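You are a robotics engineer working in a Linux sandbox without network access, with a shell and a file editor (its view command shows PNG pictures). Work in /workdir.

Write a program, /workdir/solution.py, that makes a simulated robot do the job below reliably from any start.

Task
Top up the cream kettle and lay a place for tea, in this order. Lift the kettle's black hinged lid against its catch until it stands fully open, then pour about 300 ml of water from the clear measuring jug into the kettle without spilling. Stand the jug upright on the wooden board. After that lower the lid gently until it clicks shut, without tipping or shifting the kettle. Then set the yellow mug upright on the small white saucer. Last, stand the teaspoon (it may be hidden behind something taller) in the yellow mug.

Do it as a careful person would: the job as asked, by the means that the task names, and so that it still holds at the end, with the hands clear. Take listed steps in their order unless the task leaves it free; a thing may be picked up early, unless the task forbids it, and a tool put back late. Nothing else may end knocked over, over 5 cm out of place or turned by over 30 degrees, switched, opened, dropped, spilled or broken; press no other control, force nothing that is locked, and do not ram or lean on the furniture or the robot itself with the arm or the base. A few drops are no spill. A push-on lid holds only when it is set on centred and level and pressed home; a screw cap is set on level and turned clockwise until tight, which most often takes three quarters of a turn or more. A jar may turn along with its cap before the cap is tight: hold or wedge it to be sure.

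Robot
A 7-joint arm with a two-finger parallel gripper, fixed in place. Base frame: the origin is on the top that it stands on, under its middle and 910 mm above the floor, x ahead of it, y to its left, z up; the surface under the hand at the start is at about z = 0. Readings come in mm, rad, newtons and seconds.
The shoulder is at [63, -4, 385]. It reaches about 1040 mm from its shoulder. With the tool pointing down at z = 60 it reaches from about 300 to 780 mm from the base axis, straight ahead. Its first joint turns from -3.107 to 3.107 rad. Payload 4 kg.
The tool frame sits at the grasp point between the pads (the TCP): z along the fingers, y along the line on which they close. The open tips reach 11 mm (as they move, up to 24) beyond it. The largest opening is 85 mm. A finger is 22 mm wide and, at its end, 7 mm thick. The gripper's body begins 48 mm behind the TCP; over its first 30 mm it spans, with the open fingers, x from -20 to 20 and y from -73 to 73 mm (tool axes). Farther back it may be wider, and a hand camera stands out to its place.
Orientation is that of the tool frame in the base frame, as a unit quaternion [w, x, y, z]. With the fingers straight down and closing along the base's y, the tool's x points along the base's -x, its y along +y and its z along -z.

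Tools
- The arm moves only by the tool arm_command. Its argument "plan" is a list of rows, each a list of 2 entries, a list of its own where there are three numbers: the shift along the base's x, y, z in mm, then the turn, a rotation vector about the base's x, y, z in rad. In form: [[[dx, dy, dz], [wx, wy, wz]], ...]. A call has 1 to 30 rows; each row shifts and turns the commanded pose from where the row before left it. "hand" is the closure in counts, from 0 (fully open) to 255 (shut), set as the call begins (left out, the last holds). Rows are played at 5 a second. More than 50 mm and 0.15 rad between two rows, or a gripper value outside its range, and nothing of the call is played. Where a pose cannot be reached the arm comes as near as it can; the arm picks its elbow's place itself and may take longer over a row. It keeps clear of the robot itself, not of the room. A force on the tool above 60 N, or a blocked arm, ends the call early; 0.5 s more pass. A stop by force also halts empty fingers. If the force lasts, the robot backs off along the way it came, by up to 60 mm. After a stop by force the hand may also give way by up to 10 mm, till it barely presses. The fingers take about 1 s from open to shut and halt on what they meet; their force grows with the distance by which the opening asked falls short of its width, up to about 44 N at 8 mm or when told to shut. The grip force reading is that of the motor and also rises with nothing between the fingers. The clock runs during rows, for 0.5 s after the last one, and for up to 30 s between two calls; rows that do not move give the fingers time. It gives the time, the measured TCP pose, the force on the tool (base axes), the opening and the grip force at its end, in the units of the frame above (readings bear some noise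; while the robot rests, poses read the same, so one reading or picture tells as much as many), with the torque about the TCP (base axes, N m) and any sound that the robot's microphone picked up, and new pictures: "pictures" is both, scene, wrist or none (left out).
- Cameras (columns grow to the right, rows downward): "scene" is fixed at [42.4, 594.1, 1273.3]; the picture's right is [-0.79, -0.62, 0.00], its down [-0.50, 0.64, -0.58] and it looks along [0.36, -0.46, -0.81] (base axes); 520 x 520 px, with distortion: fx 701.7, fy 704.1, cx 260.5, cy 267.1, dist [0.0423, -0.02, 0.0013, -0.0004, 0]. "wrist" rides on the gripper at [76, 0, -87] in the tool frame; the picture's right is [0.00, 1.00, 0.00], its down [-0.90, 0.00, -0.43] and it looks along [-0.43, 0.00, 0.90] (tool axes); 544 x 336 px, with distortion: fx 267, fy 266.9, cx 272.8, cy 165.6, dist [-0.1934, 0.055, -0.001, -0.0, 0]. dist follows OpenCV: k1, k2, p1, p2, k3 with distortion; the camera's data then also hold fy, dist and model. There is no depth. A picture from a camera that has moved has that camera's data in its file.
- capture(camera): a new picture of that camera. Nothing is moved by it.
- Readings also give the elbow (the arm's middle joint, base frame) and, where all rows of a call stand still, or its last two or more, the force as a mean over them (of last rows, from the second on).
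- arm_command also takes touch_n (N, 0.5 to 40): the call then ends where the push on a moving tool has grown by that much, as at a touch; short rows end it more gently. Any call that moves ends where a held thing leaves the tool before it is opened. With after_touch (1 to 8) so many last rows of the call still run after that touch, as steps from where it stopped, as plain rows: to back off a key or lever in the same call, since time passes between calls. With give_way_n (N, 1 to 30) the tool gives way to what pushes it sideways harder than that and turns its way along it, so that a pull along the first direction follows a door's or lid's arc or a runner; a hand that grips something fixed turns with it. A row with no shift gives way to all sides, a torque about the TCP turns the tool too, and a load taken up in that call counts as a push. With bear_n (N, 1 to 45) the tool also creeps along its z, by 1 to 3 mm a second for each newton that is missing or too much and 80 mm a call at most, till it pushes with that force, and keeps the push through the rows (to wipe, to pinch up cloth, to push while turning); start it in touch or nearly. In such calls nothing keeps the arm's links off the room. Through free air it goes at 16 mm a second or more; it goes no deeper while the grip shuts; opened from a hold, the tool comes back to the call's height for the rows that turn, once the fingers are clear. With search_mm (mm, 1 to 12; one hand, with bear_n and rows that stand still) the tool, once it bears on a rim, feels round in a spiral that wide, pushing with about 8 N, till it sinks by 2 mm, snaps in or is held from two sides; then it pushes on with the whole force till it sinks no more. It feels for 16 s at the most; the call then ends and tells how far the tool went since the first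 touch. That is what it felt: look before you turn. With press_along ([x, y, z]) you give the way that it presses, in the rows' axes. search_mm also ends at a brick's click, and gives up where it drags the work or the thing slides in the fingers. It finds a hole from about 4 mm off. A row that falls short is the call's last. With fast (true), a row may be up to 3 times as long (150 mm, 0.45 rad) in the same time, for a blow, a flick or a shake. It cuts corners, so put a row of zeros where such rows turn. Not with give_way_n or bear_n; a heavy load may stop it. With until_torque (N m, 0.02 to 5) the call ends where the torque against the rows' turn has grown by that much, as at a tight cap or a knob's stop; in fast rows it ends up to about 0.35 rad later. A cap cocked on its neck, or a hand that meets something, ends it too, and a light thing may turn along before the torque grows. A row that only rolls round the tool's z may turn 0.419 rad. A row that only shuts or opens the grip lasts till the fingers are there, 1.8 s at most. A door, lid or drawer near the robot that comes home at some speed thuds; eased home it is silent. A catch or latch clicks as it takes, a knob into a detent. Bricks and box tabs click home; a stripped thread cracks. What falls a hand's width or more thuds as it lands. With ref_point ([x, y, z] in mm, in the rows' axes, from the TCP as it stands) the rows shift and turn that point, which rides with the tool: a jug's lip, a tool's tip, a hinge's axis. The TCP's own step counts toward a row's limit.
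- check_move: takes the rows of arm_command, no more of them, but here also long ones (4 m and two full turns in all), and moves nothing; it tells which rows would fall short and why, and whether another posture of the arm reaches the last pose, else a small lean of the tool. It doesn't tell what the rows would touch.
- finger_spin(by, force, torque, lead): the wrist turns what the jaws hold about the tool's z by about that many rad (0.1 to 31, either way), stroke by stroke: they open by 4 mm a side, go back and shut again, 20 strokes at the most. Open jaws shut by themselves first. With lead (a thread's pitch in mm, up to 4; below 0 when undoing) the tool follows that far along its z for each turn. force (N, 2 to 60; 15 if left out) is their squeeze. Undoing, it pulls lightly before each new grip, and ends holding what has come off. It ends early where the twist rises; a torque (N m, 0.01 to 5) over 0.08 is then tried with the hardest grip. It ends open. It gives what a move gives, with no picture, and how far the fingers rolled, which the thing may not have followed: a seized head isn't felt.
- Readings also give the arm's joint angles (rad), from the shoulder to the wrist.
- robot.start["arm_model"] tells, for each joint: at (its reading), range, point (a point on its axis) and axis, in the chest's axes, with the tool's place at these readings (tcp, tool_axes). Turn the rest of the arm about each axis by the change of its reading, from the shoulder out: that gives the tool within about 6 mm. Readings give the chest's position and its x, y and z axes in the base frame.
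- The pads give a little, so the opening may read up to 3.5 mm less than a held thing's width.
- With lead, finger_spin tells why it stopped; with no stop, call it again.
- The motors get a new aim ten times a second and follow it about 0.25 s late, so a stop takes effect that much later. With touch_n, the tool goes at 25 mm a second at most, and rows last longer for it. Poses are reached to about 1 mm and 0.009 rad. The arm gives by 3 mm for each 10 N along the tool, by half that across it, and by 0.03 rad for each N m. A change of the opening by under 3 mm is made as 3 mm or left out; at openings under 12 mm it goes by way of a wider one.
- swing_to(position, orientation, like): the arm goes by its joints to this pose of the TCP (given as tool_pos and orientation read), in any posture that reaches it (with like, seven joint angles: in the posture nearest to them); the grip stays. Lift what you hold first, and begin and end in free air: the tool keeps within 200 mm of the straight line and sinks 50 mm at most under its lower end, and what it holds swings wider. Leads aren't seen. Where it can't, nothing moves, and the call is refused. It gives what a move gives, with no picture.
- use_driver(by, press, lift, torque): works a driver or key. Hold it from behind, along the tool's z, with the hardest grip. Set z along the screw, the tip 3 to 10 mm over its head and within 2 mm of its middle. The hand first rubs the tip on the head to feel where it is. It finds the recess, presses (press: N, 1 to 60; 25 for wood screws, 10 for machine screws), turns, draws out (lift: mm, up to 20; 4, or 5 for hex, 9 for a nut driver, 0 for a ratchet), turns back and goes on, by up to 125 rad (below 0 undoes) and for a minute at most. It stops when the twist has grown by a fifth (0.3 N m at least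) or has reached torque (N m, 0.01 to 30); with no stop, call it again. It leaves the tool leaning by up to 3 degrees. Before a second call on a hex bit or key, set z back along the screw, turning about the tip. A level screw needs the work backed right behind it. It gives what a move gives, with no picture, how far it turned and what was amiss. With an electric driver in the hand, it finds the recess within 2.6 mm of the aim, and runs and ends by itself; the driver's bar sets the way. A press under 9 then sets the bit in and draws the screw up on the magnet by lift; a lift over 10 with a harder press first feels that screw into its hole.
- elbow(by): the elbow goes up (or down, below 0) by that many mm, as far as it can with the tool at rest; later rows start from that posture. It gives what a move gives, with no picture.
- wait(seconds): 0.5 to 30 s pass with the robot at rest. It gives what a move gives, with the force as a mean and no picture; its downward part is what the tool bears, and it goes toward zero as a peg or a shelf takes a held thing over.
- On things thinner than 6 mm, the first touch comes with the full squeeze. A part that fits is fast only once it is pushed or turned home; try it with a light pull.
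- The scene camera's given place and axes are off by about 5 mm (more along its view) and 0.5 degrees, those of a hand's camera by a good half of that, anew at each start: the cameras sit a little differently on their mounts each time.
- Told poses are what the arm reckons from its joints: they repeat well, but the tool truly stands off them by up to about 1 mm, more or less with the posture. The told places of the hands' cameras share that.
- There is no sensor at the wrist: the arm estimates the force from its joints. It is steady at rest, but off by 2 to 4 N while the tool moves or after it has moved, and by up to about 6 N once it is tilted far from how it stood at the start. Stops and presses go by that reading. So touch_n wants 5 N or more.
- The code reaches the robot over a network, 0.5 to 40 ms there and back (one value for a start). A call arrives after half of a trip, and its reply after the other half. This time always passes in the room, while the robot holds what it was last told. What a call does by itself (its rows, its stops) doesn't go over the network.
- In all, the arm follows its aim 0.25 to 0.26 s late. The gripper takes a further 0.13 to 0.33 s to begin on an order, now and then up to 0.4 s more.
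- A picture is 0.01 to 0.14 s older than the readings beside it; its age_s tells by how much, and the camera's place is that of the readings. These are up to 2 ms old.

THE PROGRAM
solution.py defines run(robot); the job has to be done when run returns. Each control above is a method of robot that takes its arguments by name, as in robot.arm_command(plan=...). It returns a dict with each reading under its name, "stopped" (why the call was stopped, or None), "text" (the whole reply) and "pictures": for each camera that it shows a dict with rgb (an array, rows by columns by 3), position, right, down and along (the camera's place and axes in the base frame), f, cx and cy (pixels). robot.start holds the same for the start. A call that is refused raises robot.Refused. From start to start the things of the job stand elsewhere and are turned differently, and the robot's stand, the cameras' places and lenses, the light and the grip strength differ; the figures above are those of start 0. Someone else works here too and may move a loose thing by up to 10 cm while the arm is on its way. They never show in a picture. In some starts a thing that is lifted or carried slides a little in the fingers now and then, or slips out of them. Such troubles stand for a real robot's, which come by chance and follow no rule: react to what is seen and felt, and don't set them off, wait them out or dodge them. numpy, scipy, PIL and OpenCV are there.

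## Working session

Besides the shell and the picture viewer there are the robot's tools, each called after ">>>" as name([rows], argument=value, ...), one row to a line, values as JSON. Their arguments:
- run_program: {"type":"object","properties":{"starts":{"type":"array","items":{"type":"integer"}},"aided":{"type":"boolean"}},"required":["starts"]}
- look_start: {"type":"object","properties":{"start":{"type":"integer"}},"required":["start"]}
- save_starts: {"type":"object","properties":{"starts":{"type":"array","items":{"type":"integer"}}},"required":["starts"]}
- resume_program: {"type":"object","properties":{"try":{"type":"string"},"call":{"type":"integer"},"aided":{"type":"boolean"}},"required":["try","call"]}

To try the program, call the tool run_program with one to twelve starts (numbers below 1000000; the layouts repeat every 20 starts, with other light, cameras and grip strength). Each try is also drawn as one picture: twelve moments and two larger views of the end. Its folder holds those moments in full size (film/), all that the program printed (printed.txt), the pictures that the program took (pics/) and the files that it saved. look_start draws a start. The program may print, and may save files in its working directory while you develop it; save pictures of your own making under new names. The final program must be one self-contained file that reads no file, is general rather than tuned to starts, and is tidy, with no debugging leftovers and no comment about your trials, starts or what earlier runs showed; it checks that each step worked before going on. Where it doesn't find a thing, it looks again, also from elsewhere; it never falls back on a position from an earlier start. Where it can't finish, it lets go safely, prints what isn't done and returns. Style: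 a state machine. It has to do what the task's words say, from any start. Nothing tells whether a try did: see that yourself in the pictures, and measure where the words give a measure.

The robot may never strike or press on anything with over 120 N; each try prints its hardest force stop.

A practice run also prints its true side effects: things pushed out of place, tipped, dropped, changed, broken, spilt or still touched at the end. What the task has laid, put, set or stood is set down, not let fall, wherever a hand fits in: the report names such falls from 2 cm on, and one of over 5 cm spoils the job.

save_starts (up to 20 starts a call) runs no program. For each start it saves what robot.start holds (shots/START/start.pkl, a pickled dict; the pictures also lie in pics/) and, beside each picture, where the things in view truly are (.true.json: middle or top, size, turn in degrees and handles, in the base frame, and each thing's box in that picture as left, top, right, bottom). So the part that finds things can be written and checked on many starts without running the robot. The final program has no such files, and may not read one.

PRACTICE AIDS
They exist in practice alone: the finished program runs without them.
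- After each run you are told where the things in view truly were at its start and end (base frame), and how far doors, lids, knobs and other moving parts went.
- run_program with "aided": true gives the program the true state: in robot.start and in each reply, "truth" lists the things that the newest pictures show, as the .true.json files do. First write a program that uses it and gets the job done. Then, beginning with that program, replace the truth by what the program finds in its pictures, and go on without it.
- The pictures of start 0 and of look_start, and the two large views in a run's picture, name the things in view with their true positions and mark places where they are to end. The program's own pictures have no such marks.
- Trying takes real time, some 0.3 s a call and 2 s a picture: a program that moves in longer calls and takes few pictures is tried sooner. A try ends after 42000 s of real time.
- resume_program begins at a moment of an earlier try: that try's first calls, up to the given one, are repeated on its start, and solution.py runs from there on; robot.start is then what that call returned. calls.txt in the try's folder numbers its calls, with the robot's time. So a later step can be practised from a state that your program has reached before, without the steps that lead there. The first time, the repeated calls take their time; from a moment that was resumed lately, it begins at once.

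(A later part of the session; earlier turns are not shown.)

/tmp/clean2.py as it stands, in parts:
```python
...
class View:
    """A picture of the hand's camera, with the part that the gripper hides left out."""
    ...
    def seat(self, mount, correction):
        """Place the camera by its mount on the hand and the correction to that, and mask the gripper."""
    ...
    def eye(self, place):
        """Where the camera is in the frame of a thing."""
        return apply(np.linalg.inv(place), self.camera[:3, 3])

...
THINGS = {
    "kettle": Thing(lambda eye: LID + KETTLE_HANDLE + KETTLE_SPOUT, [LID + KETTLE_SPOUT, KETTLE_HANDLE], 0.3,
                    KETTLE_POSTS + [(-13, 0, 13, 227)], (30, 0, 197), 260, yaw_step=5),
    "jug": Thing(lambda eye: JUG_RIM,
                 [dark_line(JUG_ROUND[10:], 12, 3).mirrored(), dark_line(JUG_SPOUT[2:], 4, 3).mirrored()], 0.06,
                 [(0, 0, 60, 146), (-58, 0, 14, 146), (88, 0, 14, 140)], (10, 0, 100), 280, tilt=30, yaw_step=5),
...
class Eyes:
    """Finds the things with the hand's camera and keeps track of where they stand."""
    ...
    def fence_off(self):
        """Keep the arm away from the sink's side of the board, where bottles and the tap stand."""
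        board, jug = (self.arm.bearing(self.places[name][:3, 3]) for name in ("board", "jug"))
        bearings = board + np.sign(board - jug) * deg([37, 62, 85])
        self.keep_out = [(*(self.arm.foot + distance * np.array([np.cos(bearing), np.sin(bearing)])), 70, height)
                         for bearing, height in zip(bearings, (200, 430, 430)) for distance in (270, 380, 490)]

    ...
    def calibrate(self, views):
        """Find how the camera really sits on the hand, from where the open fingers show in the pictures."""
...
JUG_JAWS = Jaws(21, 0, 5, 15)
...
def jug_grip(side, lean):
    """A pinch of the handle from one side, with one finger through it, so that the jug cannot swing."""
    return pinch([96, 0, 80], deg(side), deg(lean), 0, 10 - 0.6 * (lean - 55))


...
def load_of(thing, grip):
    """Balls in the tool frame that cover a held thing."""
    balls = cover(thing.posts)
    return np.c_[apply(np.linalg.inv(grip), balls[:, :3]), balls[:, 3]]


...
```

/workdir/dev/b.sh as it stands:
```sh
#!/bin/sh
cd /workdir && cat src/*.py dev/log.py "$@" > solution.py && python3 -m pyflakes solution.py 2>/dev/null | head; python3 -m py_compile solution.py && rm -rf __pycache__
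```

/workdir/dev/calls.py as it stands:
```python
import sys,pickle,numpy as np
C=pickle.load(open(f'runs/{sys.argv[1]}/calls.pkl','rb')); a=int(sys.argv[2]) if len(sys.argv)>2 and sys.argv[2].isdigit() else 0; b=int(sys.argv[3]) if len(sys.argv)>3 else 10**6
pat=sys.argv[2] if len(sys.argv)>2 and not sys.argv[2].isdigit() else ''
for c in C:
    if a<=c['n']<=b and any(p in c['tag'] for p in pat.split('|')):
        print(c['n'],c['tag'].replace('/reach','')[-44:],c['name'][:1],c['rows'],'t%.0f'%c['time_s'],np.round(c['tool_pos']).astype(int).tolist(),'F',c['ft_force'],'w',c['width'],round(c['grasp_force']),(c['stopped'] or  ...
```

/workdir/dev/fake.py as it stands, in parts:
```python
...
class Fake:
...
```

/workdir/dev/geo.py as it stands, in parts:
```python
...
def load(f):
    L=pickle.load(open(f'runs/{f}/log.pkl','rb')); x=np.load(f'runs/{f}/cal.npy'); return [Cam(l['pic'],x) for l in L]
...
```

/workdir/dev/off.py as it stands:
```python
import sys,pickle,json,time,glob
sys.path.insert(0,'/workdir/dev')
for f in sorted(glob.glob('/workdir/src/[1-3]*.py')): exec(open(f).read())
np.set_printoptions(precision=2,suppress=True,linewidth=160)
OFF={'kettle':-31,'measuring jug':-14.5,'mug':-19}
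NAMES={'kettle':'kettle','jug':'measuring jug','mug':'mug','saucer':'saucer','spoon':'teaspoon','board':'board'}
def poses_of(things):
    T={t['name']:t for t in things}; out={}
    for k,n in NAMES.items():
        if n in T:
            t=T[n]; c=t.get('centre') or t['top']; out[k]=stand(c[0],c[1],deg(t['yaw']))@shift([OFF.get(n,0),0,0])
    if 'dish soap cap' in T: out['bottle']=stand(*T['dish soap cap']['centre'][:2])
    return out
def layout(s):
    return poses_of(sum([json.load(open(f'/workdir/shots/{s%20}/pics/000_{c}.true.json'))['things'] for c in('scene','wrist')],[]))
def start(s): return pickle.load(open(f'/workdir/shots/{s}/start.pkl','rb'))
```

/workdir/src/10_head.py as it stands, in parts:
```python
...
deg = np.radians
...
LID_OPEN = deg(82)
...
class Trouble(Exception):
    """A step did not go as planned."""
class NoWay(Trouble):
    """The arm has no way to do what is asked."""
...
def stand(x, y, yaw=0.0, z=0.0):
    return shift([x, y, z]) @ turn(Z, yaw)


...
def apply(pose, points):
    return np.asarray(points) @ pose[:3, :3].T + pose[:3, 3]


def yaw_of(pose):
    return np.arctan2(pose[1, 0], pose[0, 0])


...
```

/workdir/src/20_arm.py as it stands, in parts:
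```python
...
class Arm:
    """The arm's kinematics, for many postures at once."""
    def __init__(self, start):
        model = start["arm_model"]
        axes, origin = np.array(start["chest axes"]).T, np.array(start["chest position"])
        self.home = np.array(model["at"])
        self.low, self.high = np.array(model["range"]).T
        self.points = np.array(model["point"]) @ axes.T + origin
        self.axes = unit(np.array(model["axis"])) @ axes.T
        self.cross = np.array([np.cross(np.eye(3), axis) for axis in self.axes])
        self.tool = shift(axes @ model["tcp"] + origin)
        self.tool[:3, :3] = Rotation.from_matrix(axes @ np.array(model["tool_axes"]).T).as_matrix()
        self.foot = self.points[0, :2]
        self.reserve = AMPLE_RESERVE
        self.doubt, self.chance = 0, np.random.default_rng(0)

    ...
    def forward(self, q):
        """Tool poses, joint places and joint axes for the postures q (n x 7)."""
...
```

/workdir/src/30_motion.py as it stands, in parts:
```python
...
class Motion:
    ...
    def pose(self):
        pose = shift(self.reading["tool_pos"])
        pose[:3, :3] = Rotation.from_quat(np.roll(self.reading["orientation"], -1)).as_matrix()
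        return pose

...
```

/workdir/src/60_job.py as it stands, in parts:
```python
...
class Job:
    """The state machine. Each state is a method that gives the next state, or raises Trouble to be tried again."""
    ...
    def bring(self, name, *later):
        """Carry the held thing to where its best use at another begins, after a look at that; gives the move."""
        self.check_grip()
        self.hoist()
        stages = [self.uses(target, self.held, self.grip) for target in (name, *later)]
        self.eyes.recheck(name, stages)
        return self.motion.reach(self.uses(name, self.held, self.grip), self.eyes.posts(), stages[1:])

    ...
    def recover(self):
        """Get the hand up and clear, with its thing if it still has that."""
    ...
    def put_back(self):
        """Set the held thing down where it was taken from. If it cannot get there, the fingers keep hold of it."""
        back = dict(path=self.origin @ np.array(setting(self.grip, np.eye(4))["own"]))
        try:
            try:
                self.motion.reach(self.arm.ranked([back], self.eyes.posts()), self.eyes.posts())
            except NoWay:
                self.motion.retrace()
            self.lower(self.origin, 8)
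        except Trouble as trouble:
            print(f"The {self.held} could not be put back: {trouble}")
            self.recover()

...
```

```bash
cd /workdir; export OMP_NUM_THREADS=1 OPENBLAS_NUM_THREADS=1; cat runs/026_start89/pics/005_wrist.json; echo; sed -n 1,204p src/35_sight.py
```

```text
{"position": [614.7, -281.3, 590.4], "right": [-0.4524, -0.8918, 0.0021], "down": [-0.8782, 0.445, -0.1751], "along": [0.1552, -0.0812, -0.9845], "f": 267.0, "cx": 272.8, "cy": 165.6, "fy": 266.9, "dist": [-0.1934, 0.055, -0.001, -0.0, 0], "model": "radial", "age_s": 0.1}
# ---------------------------------------------------------------- seeing

class Outline:
    """Edges in space, as probes: each a point, a point along the edge and a point outside it.

    The shade tells how the inside of an edge differs from its outside. The edge of a thin rod
    shows beside its probe, by the rod's radius.
    """

    def __init__(self, probes, shades, beside=0.0):
        self.probes = np.asarray(probes, float)
        self.shades, self.beside = np.broadcast_to(shades, len(probes)), np.broadcast_to(beside, len(probes))

    def __add__(self, other):
        return Outline(np.r_[self.probes, other.probes], np.r_[self.shades, other.shades],
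                       np.r_[self.beside, other.beside])

    def at(self, pose):
        return Outline(apply(pose, self.probes), self.shades, self.beside)

    def mirrored(self):
        return self + self.at(np.diag([1.0, -1, 1, 1]))


DARKER, LIGHTER, WARMER, BLUER = range(4)
OPPOSITE = {DARKER: LIGHTER, WARMER: BLUER}
CELL = 3.0


def edge(corners, shade, count, up=Z):
    """An edge through the corners; seen from where up points, its inside is on the left."""
    corners = np.asarray(corners, float)
    way = np.r_[0, np.cumsum(np.linalg.norm(np.diff(corners, axis=0), axis=1))]
    marks = (np.arange(count)[:, None] + [0.25, 0.5, 0.75]) * way[-1] / count
    points = np.stack([np.interp(marks, way, axis) for axis in corners.T], -1)
    point, along = points[:, 1], unit(points[:, 2] - points[:, 0])
    return Outline(np.stack([point, point + along, point + np.cross(along, up)], 1), shade)


def ring(radius, z, first=0, last=360):
    """Corners of a level circle, or of its arc between two angles in degrees."""
    angles = deg(np.linspace(first, last, 97))
    return np.c_[radius * np.cos(angles), radius * np.sin(angles), np.full(97, z)]


def silhouette(points, eye, shade, count):
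    """The edge of a convex solid as an eye sees it."""
    rays, up = points - eye, unit(eye - points.mean(0))
    across = unit(np.cross([0.1, 0.2, 1], up))
    flat = (rays / -(rays @ up)[:, None]) @ np.c_[across, np.cross(up, across)]
    hull = cv2.convexHull(flat.astype(np.float32), returnPoints=False)[:, 0]
    return edge(points[np.r_[hull, hull[0]]], shade, count, up)


def nudge(change):
    """The pose for a shift (mm) and a small turn (degrees), six numbers."""
    return shift(change[:3]) @ turn(deg(change[3:6]), 1)


class View:
    """A picture of the hand's camera, with the part that the gripper hides left out."""

    def __init__(self, picture, width):
        self.picture = picture
        self.told = shift(picture["position"])
        self.told[:3, :3] = Rotation.from_matrix(np.c_[picture["right"], picture["down"], picture["along"]]).as_matrix()
        self.width = width
        logs = np.log(picture["rgb"].astype(np.float32) + 12)
        light = cv2.GaussianBlur(logs.mean(2), (0, 0), 0.6)
        warm = cv2.GaussianBlur(logs[..., 0] - logs[..., 2], (0, 0), 0.8)
        self.fields = np.array([-light, light, warm, -warm])
        self.camera = self.tool = self.clear = None

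    def seat(self, mount, correction):
        """Place the camera by its mount on the hand and the correction to that, and mask the gripper."""
        self.camera, self.tool = self.told @ correction, self.told @ np.linalg.inv(mount)
        self.clear = np.zeros(self.fields.shape[1:], np.uint8)
        self.clear[3:-3, 3:-3] = 1
        inner, tip = self.width / 2 - 1.5, tip_reach(self.width) + 1.5
        pad = [(x, inner + y, tip + z) for x in (-12, 12) for y, z in ((0, 0), (10, 0), (16, -18), (18, -41), (0, -41))]
        links = [(x, inner + y, tip + z) for x in (-15, 19.5) for y, z in ((1, -47), (23, -47), (59, -82), (1, -82))]
        palm = [(x, y, -58) for x in (0, 30) for y in (0, 24)]
        for part, side in itertools.product((pad, links, palm), (1, -1)):
            self.hide(apply(self.tool, np.multiply(part, [1, side, 1])))
        return self

    def eye(self, place):
        """Where the camera is in the frame of a thing."""
        return apply(np.linalg.inv(place), self.camera[:3, 3])

    def hide(self, points):
        cv2.fillConvexPoly(self.clear, cv2.convexHull(self.project(points).astype(np.int32)), 0)

    def project(self, points):
        picture, (k1, k2, p1, p2, k3) = self.picture, self.picture["dist"]
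        local = (points - self.camera[:3, 3]) @ self.camera[:3, :3]
        x, y = np.moveaxis(np.clip(local[..., :2] / np.maximum(local[..., 2:], 1e-3), -3, 3), -1, 0)
        r = x * x + y * y
        bend = 1 + r * (k1 + r * (k2 + r * k3))
        return np.stack([picture["f"] * (x * bend + 2 * p1 * x * y + p2 * (r + 2 * x * x)) + picture["cx"],
                         picture["fy"] * (y * bend + p1 * (r + 2 * y * y) + 2 * p2 * x * y) + picture["cy"]], -1)

    def shows(self, pixels):
        return ndimage.map_coordinates(self.clear, np.moveaxis(pixels, -1, 0)[::-1], order=0) > 0

    def edges(self, outline, reach):
        """For each probe: its pixel and outward normal, how far off the best edge lies, and its contrast."""
        pixel, along, outside = np.moveaxis(self.project(outline.probes), 1, 0)
        normal = unit((along - pixel)[:, ::-1] * [1, -1] + 1e-9)
        normal *= np.where(np.sum(normal * (outside - pixel), 1) < 0, -1, 1)[:, None]
        steps = np.arange(-reach - 1.25, reach + 1.3, 0.25)
        scale = self.picture["f"] / np.linalg.norm(outline.probes[:, 0] - self.camera[:3, 3], axis=1)
        beside = np.sign(outline.beside) * np.hypot(outline.beside * scale, 1)
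        spots = pixel[:, None] + (beside[:, None] + steps)[..., None] * normal[:, None]
        sideways = normal[:, None, ::-1] * [1, -1]
        layer = np.repeat(outline.shades[:, None], len(steps), 1)
        profile = sum(ndimage.map_coordinates(self.fields, [layer, *np.moveaxis(spots + k * sideways, -1, 0)[::-1]],
                                              order=1, mode="nearest") for k in (-1, 0, 1)) / 3
        drop = ndimage.gaussian_filter1d(profile[:, :-8] - profile[:, 8:], 1.5, axis=1, mode="nearest")
        steps, row = steps[4:-4], np.arange(len(pixel))
        peaks = np.where((drop[:, 1:-1] > drop[:, :-2]) & (drop[:, 1:-1] >= drop[:, 2:]), drop[:, 1:-1], 0)
        best = np.argmax(peaks * np.exp(-(steps[1:-1] / reach) ** 2), 1)
        before, peak, after = (drop[row, best + k] for k in range(3))
        offset = steps[best + 1] + 0.125 * np.clip((after - before) / (2 * peak - before - after + 1e-9), -1, 1)
        contrast = np.where(self.shows(pixel), np.maximum(peaks[row, best], 0), np.nan)
        return pixel, normal, offset, contrast


def fit(view, shape, spread, reaches=(8, 5, 3, 2, 2), faint=0.04):
    """Lay an outline on the picture's edges. shape gives it for some numbers, which may stray by spread from zero.

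    Gives the numbers and the share of the visible probes that then lie on an edge.
    """
    spread = np.asarray(spread, float)
    numbers = np.zeros(len(spread))
    for reach in reaches:
        pixel, normal, offset, contrast = view.edges(shape(numbers), reach)
        slopes = np.array([np.sum((view.project(shape(numbers + step).probes[:, 0]) - pixel) * normal, 1) / 0.01
                           for step in np.diag(0.01 * spread)]).T
        trust = np.nan_to_num(contrast ** 2 / (contrast ** 2 + faint ** 2))
        change = np.zeros(len(spread))
        for slack in np.geomspace(reach, 0.5, 5):
            weight = trust / (1 + ((offset - slopes @ change) / slack) ** 2) ** 2
            change = np.linalg.solve((slopes.T * weight) @ slopes + np.eye(len(spread)),
                                     (slopes.T * weight) @ offset - numbers / spread)
        numbers = numbers + change * spread
    return numbers, agreement(view, shape(numbers), faint)


def best_of(fits):
    """Of some pairs of a result and its share of edges, the one with the greatest share."""
    return max(fits, key=lambda found: found[1])


def agreement(view, outline, faint):
    """The share of the outline's visible probes that lie on an edge of the picture."""
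    pixel, _, offset, contrast = view.edges(outline, 3)
    slack = 1 + 0.7 * np.linalg.norm(view.project(outline.probes[:, 2]) - pixel, axis=1)
    return np.sum((np.abs(offset) < slack) & (contrast > faint)) / max(np.isfinite(contrast).sum(), 0.5 * len(pixel))


def slopes_over(views, ground, shade, faint):
    """How clearly, and which way, the shade falls off over a level grid of points, as the mean of the views."""
    total, seen = np.zeros((2, *ground.shape[:2]), np.float32), np.zeros(ground.shape[:2], np.float32)
    for view in views:
        pixels = view.project(ground).astype(np.float32)
        blur = 0.5 * CELL * view.picture["f"] / max(view.camera[2, 3] - ground[0, 0, 2], 100)
        field = cv2.remap(cv2.GaussianBlur(view.fields[shade], (0, 0), blur), pixels, None, cv2.INTER_LINEAR)
        clear = cv2.erode(cv2.remap(view.clear, pixels, None, cv2.INTER_NEAREST), np.ones((3, 3)))
        slope = 2 * np.array(np.gradient(field)[::-1])
        total -= clear * slope / np.sqrt(cv2.dilate(np.sum(slope ** 2, 0), np.ones((5, 5))) + faint ** 2)
        seen += clear
    return total / (seen + 0.1 * len(views))


def search(views, thing, centre, span):
    """The likeliest poses of a thing within span of centre, best first.

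    A pose scores well only where each of the thing's parts has its edges in the pictures.
    """
    border = int(max(np.abs(part.probes[..., :2]).max() for part in thing.parts) * 1.5 / CELL)
    size = 2 * int(span / CELL) + 1
    marks = (np.arange(size + 2 * border) - border - size // 2) * CELL
    ground = np.stack(np.meshgrid(centre[0] + marks, centre[1] + marks, centre[2:3]), -1)[:, :, 0]
    slopes = [{shade: slopes_over(views, ground + part.probes[:, 0, 2].mean() * Z, shade, thing.faint)
               for shade in set(part.shades)} for part in thing.parts]
    best, yaws = np.zeros((size, size), np.float32), np.zeros((size, size))
    for yaw in deg(np.arange(0, thing.period, thing.yaw_step)):
        score = 1
        for part, maps in zip(thing.parts, slopes):
            own = np.zeros((size, size), np.float32)
            for (point, _, outside), shade in zip(apply(turn(Z, yaw), part.probes), part.shades):
                i, j = np.round(point[1::-1] / CELL).astype(int) + border
                for slope, share in zip(maps[shade], outside - point):
                    own = cv2.scaleAdd(slope[i:i + size, j:j + size], share / len(part.shades), own)
            score = score * np.maximum(own, 0.02)
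        yaws[score > best] = yaw
        best = np.maximum(best, score)
    best = best ** (1 / len(thing.parts))
    peaks = np.argwhere((best == ndimage.maximum_filter(best, int(80 / CELL))) & (best > 0.08))
    peaks = sorted(peaks.tolist(), key=lambda peak: -best[tuple(peak)])[:3]
    return [shift(ground[i + border, j + border]) @ turn(Z, yaws[i, j]) for i, j in peaks]
```

```bash
cd /workdir; export OMP_NUM_THREADS=1 OPENBLAS_NUM_THREADS=1; cat > /tmp/cal89.py <<'E'
exec(open('/workdir/dev/fake.py').read().split("if __name__")[0])
import json
from PIL import Image
def pic(n):
    p=json.load(open(f'/workdir/runs/026_start89/pics/{n}_wrist.json')); p['rgb']=np.array(Image.open(f'/workdir/runs/026_start89/pics/{n}_wrist.png').convert('RGB')); return p
st=dict(start(9)); st['pictures']={'wrist':pic('000')}
j=Job(Fake(st)); e=j.eyes
print(e.mount.round(2))
e.calibrate([View(pic(n),85.1).seat(e.mount,np.eye(4)) for n in ('000','005','009','012','016','019')])
print(e.correction.round(5).tolist())
E
python3 /tmp/cal89.py
```

```text
[[  0.    -0.9   -0.43  88.16]
 [  1.     0.     0.   401.16]
 [ -0.    -0.43   0.9  -19.68]
 [  0.     0.     0.     1.  ]]
[[1.0, 0.0, 0.0, -8.0], [0.0, 1.0, 0.0, -8.0], [0.0, 0.0, 1.0, -8.0], [0.0, 0.0, 0.0, 1.0]]
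```

```bash
cd /workdir; export OMP_NUM_THREADS=1 OPENBLAS_NUM_THREADS=1; sed -i "s/; st\['pictures'\]={'wrist':pic('000')}//" /tmp/cal89.py; python3 /tmp/cal89.py
```

```text
[[  0.    -0.9   -0.43  75.83]
 [  1.     0.     0.     0.13]
 [ -0.    -0.43   0.9  -86.35]
 [  0.     0.     0.     1.  ]]
[[1.0, 0.00129, 0.00116, 0.36924], [-0.00129, 1.0, -0.00033, 0.26123], [-0.00116, 0.00033, 1.0, -1.10246], [0.0, 0.0, 0.0, 1.0]]
```

```bash
cd /workdir; cat > dev/x6.py <<'E'
def SETUP(job, robot):
    e, m = job.eyes, job.motion
    def P(x, y, yaw): return stand(x, y, deg(yaw))
    e.correction = np.array([[1.0, 0.00129, 0.00116, 0.36924], [-0.00129, 1.0, -0.00033, 0.26123], [-0.00116, 0.00033, 1.0, -1.10246], [0.0, 0.0, 0.0, 1.0]])
    e.places = dict(kettle=P(660, 20, 90), jug=P(416.7, 161, -151), mug=P(682.3, -163.9, 123), saucer=P(842, -187, 98), spoon=P(753, 296, 141), board=P(420, -64, 179))
    e.fence_off(); job.jug_home = job.origin = e.places.pop('jug'); e.lid = LID_OPEN
    job.held, job.grip, job.jaws, job.done = 'jug', jug_grip(90, 60), JUG_JAWS, 2
    m.load = load_of(THINGS['jug'], job.grip); job.water = job.water_to_keep = 94; job.water_at_first = 394
    seen = []
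    def show(t): print(t, np.round(m.joints, 2), m.reading['elbow'], m.pose[:3, 3].round(1), m.width)
    def first():
        show('first')
        if not seen:
            seen.append(1); raise Trouble('forced')
        return job.stand_jug
    job.take_stock = first
    def again():
        show('on board')
        job.water_to_keep = 0; job.water = 300; e.water_ml = lambda v: 300
        job.pour = carry_off
        return job.take_jug
    def carry_off():
        if not job.held: return job.take_jug
        job.bring('kettle', 'board'); show('at kettle')
        reach = m.reach
        def no(*a): m.reach = reach; raise NoWay('forced')
        m.reach = no
        job.recover(); job.put_back(); show('put back'); print('held', job.held, e.places.get('jug')[:3, 3])
        return None
    job.shut_lid = again
_init = Eyes.__init__
def _i(s, motion):
    if 'wrist' not in motion.reading.get('pictures', {}):
        motion.reading = dict(motion.reading, pictures=motion.robot.r.capture(camera='wrist')['pictures'])
    _init(s, motion)
Eyes.__init__ = _i
_ai = Arm.__init__
Arm.__init__ = lambda s, st: _ai(s, st if 'arm_model' in st else pickle.load(open('/workdir/shots/9/start.pkl', 'rb')))
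E
sh dev/b.sh dev/x6.py; cat /tmp/edge.out | tail -3
```

```text
(no output)
```

>>> resume_program(try="026_start89", call=90)

```text
start 89: the program ran to its end; ended at 417 s after 85 calls; force stops 0; side effects: kettle was pushed out of place; jug is still touched; picture: runs/029_start89/film.png
truly, at the start (base frame, mm): kettle lid middle [659.0, 23.0, 199.0], turned to -0.0 degrees (shut 0.0, open 82.0); measuring jug middle [404.0, 154.0, 73.0], turned -151.0 degrees; kettle middle [660.0, 51.0, 98.0], turned 90.0 degrees; board top [420.0, -64.0, 14.0], turned 179.0 degrees; mug middle [672.0, -148.0, 48.0], turned 123.0 degrees; saucer top [842.0, -187.0, 6.0], turned 98.0 degrees; teaspoon middle [753.0, 296.0, 7.0], turned 141.0 degrees; mug yellow top [682.0, -163.0, 7.0], turned 123.0 degrees
truly, at the end (base frame, mm): kettle lid middle [714.0, -50.0, 199.0], turned to -0.0 degrees (shut 0.0, open 82.0); measuring jug middle [585.0, 314.0, 255.0], turned -170.0 degrees; kettle middle [704.0, -24.0, 98.0], turned 110.0 degrees; board top [420.0, -64.0, 14.0], turned 179.0 degrees; mug middle [670.0, -150.0, 48.0], turned 127.0 degrees; saucer top [842.0, -187.0, 6.0], turned 98.0 degrees; teaspoon middle [753.0, 296.0, 7.0], turned 141.0 degrees
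truly, parts that move: kettle lid turns from 0 (shut) to 82 (open) degrees: -0 at the start, -0 to 81.8 on the way, -0 at the end; kettle switch turns from 0 (shut) to 14 (open) degrees: 0 at the start, 0 to 0 on the way, 0 at the end; tap lever turns from 0 (shut) to 40 (open) degrees: 0 at the start, 0 to 0 on the way, 0 at the end; tap temperature dial turns from 0 (shut) to 60 (open) degrees: 0 at the start, 0 to 0 on the way, 0 at the end
first [ 1.42  1.54  1.89  0.96 -0.67  1.66 -1.34] [136.0, 414.0, 389.9] [542.4 322.9 314.7] 9.6
first: forced
first [ 1.09  1.05  0.2   0.93  0.76  1.68 -2.13] [236.1, 322.0, 590.9] [543.  322.2 314.5] 9.6
stand_jug: the arm was stopped: stopped in row 2: the force on the tool changed by as much as was asked; the commanded pose now lies on the row's line, as far along as the tool got
stand_jug: the arm was stopped: stopped in row 4: the force on the tool changed by as much as was asked; the commanded pose now lies on the row's line, as far along as the tool got
The jug could not be put back: the arm was stopped: out of reach
stand_jug: the arm was stopped: stopped in row 17: the force on the tool changed by as much as was asked; the commanded pose now lies on the row's line, as far along as the tool got
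stand_jug: the arm was stopped: stopped in row 17: the force on the tool changed by as much as was asked; the commanded pose now lies on the row's line, as far along as the tool got
The jug could not be put back: the arm was stopped: out of reach
stand_jug: the arm was stopped: stopped in row 16: the force on the tool changed by as much as was asked; the commanded pose now lies on the row's line, as far along as the tool got
stand_jug: the arm was stopped: stopped in row 16: the force on the tool changed by as much as was asked; the commanded pose now lies on the row's line, as far along as the tool got
The jug could not be put back: the arm was stopped: out of reach
stand_jug: the arm was stopped: stopped in row 17: the force on the tool changed by as much as was asked; the commanded pose now lies on the row's line, as far along as the tool got
stand_jug: the arm was stopped: stopped in row 17: the force on the tool changed by as much as was asked; the commanded pose now lies on the row's line, as far along as the tool got
The jug could not be put back: the arm was stopped: out of reach
The jug could not be put back: the arm was stopped: out of reach
Not done: stand the jug on the board, shut the lid, set the mug on the saucer, stand the spoon in the mug
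glance []
done 2 t 416.9 ml [] lid []
```

```bash
cd /workdir; cat src/*.py > solution.py; export OMP_NUM_THREADS=1 OPENBLAS_NUM_THREADS=1; python3 dev/calls.py 029_start89 0 32; ls runs/029_start89/film
```

```text
1 recover/rest w 0 t197 [543, 322, 314] F [-3.4, 0.9, -2.3] w 9.6 40  
2 recover/lift_elbow e 0 t201 [543, 322, 314] F [-3.1, 0.5, -3.2] w 9.6 40  ['out of reach, approached as far as the arm can: row 1']
5 stand_jug/set_down:board/bring:board/carry a 28 t209 [511, -35, 308] F [-3.7, 1.6, -3.4] w 9.6 40  
7 stand_jug/set_down:board/lower a 17 t211 [510, -36, 294] F [-4.4, 0.9, -1.7] w 9.6 40 stopped in row 2: the force on the tool changed by as much as was aske ['heard: click']
8 recover/rest w 0 t213 [511, -35, 295] F [-7.8, 0.1, 1.2] w 9.6 40  
10 stand_jug/set_down:board/bring:board/hoist a 2 t215 [512, -34, 309] F [-3.0, 1.2, -2.5] w 9.6 40  
12 stand_jug/set_down:board/bring:board/carry a 16 t219 [509, -35, 300] F [-9.2, 0.7, 10.8] w 10.7 40  
14 stand_jug/set_down:board/lower a 17 t222 [506, -40, 277] F [-4.3, -0.3, 8.4] w 12.8 40 stopped in row 4: the force on the tool changed by as much as was aske 
15 recover/rest w 0 t223 [506, -40, 277] F [-4.5, -0.4, 8.5] w 12.8 40  
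16 recover/hoist a 2 t224 [506, -39, 292] F [-2.9, 0.9, 3.8] w 9.9 40  
17 put_back/retrace a 30 t231 [556, 135, 308] F [-2.4, 0.9, -2.4] w 9.6 40  
18 put_back/retrace a 16 t235 [543, 322, 312] F [-1.8, 1.1, -2.9] w 9.6 40  
19 put_back/lower a 30 t238 [516, 294, 282] F [-3.0, 1.0, -2.5] w 9.6 40  ['out of reach, approached as far as the arm can: row 9 (row 9: joint 6 at its end (1 is at the shoulder); short']
20 put_back/recover/rest w 0 t239 [516, 294, 282] F [-2.9, 1.1, -2.4] w 9.6 40  
21 put_back/recover/hoist a 2 t240 [515, 293, 299] F [-3.3, 0.5, -2.7] w 9.6 40  
24 stand_jug/set_down:board/bring:board/carry a 22 t247 [510, -32, 296] F [-8.0, 2.3, -2.2] w 10.4 40  
26 stand_jug/set_down:board/lower a 17 t257 [509, -34, 109] F [-5.9, 1.5, -1.2] w 9.9 40 stopped in row 17: the force on the tool changed by as much as was ask 
27 recover/rest w 0 t258 [509, -34, 109] F [-6.1, 1.7, -0.9] w 9.9 40  
28 recover/hoist a 15 t262 [509, -35, 288] F [-5.2, -0.1, -3.5] w 9.6 40  
29 recover/lift_elbow e 0 t264 [510, -34, 287] F [-3.2, -0.1, -4.0] w 9.6 40  ['out of reach, approached as far as the arm can: row 1']
32 stand_jug/set_down:board/bring:board/carry a 16 t270 [510, -34, 295] F [-3.7, -0.2, -4.2] w 9.6 40  
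00_181s.png
01_193s.png
02_209s.png
03_235s.png
04_257s.png
05_279s.png
06_294s.png
07_310s.png
08_332s.png
09_377s.png
10_402s.png
11_417s.png
```

View /workdir/runs/029_start89/film.png

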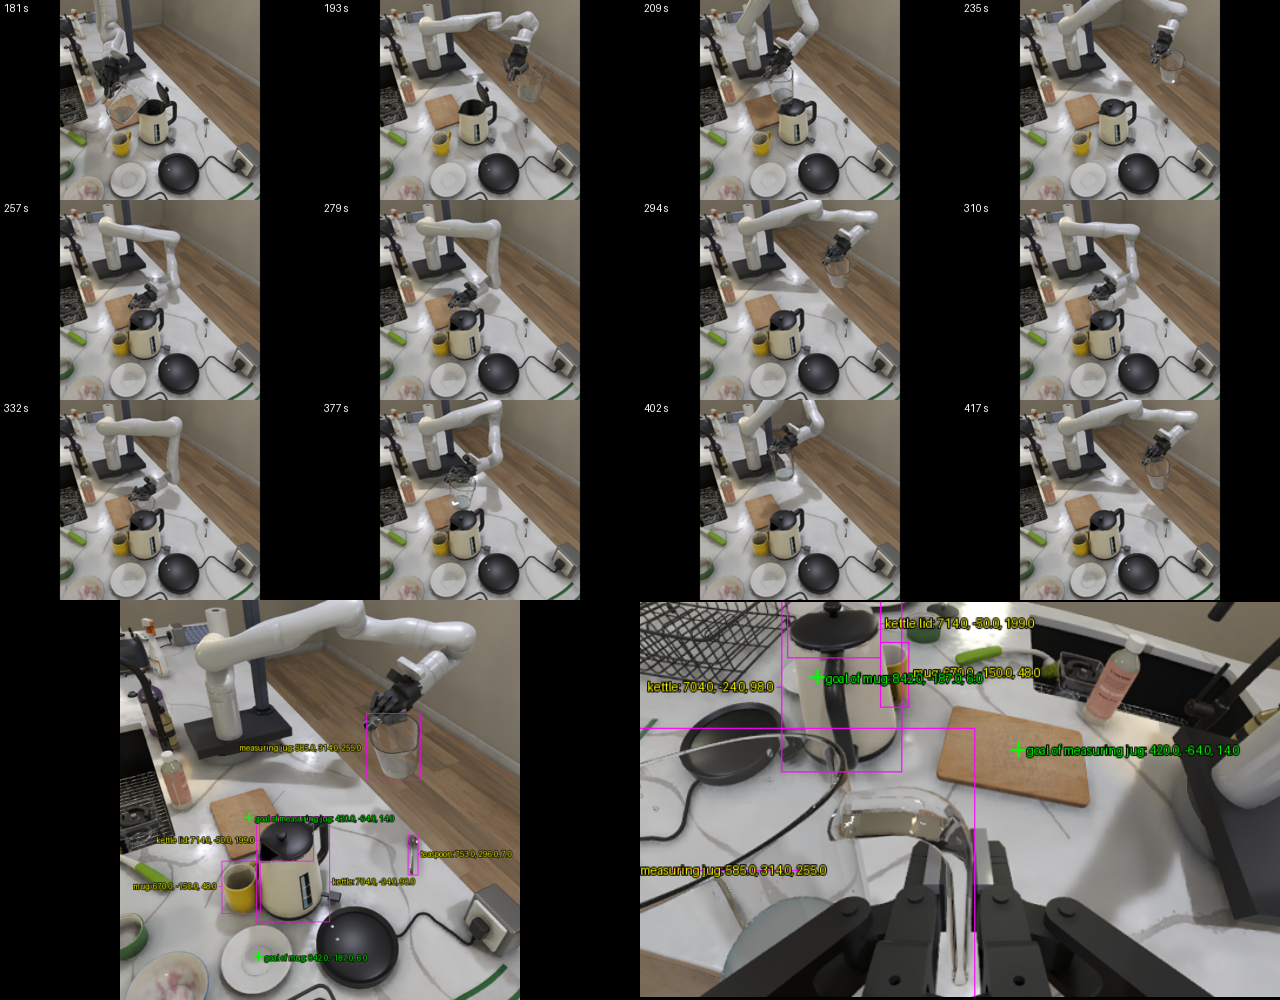

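```bash
cd /workdir; export OMP_NUM_THREADS=1 OPENBLAS_NUM_THREADS=1; cat > /tmp/g89.py <<'E'
exec(open('/workdir/dev/fake.py').read().split("if __name__")[0])
a=Arm(start(9)); C=pickle.load(open('runs/029_start89/calls.pkl','rb'))
P=a.forward(np.array(C[-1]['joint angles'])[None])[0][0]; print(P[:3,3])
for s in (90,-90):
    for l in (55,60,65):
        J=P@np.linalg.inv(jug_grip(s,l)); print(s,l,apply(J,[14.5,0,73]).round(),round(float(np.degrees(yaw_of(J)))),J[2,2].round(4))
E
python3 /tmp/g89.py; cat /tmp/edge.out | tail -3; tail -3 /tmp/fall.out; grep -c FLIP /tmp/fake.out
```

```text
[511.75 291.41 296.65]
90 55 [431. 272. 295.] 7 0.9894
90 60 [431. 275. 296.] 7 0.9926
90 65 [431. 278. 298.] 7 0.9884
-90 55 [592. 292. 275.] -173 0.9894
-90 60 [592. 295. 276.] -173 0.9926
-90 65 [591. 299. 278.] -173 0.9884
117 done 6 t102 cpu3 sw0 bottle (678,259,146) free83 out-12 spoon11.6 H-13B-65 spoon7.2 
118 done 6 t63 cpu2 sw1 bottle (744,311,-18) free137 out-41 spoon8.1 
119 done 6 t87 cpu3 sw2 bottle (713,205,22) free118 out-117 spoon12.0 H-105B-164 spoon7.6 
37 done 5 t100 cpu3 sw1 bottle (714,-274,-81) mug11.9 mug7.3 
38 done 5 t105 cpu3 sw1 bottle (704,-135,37) mug10.2 mug7.7 
39 done 5 t105 cpu3 sw2 bottle (621,-294,-157) mug11.3 mug7.2 
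0
```

```bash
cd /workdir; export OMP_NUM_THREADS=1 OPENBLAS_NUM_THREADS=1; grep -c "done 6" /tmp/edge.out; grep -c "done 5" /tmp/fall.out; grep -c "done 6" /tmp/fake.out; wc -l /tmp/fake.out; grep -v "done 6" /tmp/fake.out | cut -c1-300; sed -i "s/^    if abs((j.motion.pose.*$//" /tmp/s89.py; python3 /tmp/s89.py; sed -i 's/jug_grip(90, 60)/jug_grip(-90, 60)/' dev/x6.py; sh dev/b.sh dev/x6.py
```

```text
118
38
0
0 /tmp/fake.out
028_start89 jug at [631.42 364.93 233.96] 0.9995807496069682 elbow [136.0, 414.0, 388.9]
uses 53 ways 1
027_start89 jug at [659.69 -68.22 243.3 ] 0.9998096003652054 elbow [210.0, -167.0, 739.9]
limits [-3.05 -2.2  -3.05  0.03 -3.05 -2.04 -3.05] [3.05 2.2  3.05 2.53 3.05 2.04 3.05]
```

>>> resume_program(try="026_start89", call=90)

```text
start 89: the program ran to its end; ended at 337 s after 56 calls; force stops 0; side effects: none; picture: runs/030_start89/film.png
truly, at the start (base frame, mm): kettle lid middle [659.0, 23.0, 199.0], turned to -0.0 degrees (shut 0.0, open 82.0); measuring jug middle [404.0, 154.0, 73.0], turned -151.0 degrees; kettle middle [660.0, 51.0, 98.0], turned 90.0 degrees; board top [420.0, -64.0, 14.0], turned 179.0 degrees; mug middle [672.0, -148.0, 48.0], turned 123.0 degrees; saucer top [842.0, -187.0, 6.0], turned 98.0 degrees; teaspoon middle [753.0, 296.0, 7.0], turned 141.0 degrees; mug yellow top [682.0, -163.0, 7.0], turned 123.0 degrees
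truly, at the end (base frame, mm): kettle lid middle [659.0, 73.0, 256.0], turned to 81.8 degrees (shut 0.0, open 82.0); measuring jug middle [460.0, -41.0, 87.0], turned 140.0 degrees; kettle middle [660.0, 52.0, 98.0], turned 90.0 degrees; mug middle [672.0, -148.0, 48.0], turned 123.0 degrees; saucer top [842.0, -187.0, 6.0], turned 98.0 degrees; teaspoon middle [753.0, 296.0, 7.0], turned 141.0 degrees; wooden board middle [420.0, -64.0, 7.0], turned 179.0 degrees; kettle switch middle [756.0, 76.0, 22.0], turned to 0.0 degrees (shut 0.0, open 14.0); dish soap cap middle [243.0, -224.0, 183.0], turned -110.0 degrees; dish soap bottle middle [243.0, -224.0, 95.0], turned -110.0 degrees
truly, parts that move: kettle lid turns from 0 (shut) to 82 (open) degrees: -0 at the start, -0 to 81.8 on the way, 81.8 at the end; kettle switch turns from 0 (shut) to 14 (open) degrees: 0 at the start, 0 to 0 on the way, 0 at the end; tap lever turns from 0 (shut) to 40 (open) degrees: 0 at the start, 0 to 0 on the way, 0 at the end; tap temperature dial turns from 0 (shut) to 60 (open) degrees: 0 at the start, 0 to 0 on the way, 0 at the end
first [ 1.42  1.55  1.89  0.96 -0.68  1.66 -1.33] [136.0, 414.0, 388.9] [542.5 321.9 314.1] 9.6
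first: forced
first [ 1.09  1.05  0.21  0.93  0.75  1.68 -2.13] [234.1, 322.0, 591.9] [542.6 323.1 315.9] 9.6
Poured about 322 ml, by the water level in the jug
on board [ 0.5   0.34  0.27  2.21  0.6   0.65 -1.96] [186.8, 62.8, 780.8] [409.3 -33.5 243.4] 85.3
at kettle [-0.59  0.41 -0.38  2.24 -0.25 -0.5   0.31] [195.0, -97.0, 771.0] [ 605.1 -157.4  330.6] 9.6
put back [ 0.46  1.17 -0.01  1.12 -2.78 -1.78  0.3 ] [410.0, 168.0, 548.1] [452.3  79.8 170. ] 85.3
held None [470.72373256 -49.66291927  14.        ]
glance [('ju', 0.74)]
done 3 t 336.5 ml [72] lid []
```

```bash
cd /workdir; export OMP_NUM_THREADS=1 OPENBLAS_NUM_THREADS=1; cat src/*.py > solution.py; python3 dev/lint.py solution.py v; cp solution.py /tmp/clean3.py; pgrep -af dev/fake; wc -l /tmp/fake.out; grep -c "done 6" /tmp/fake.out; grep -c FLIP /tmp/fake.out; grep -v "done 6" /tmp/fake.out | cut -c1-300
```

```text
lines 1676 over120 0 over125 0 max 120
40 /tmp/fake.out
40
0
```

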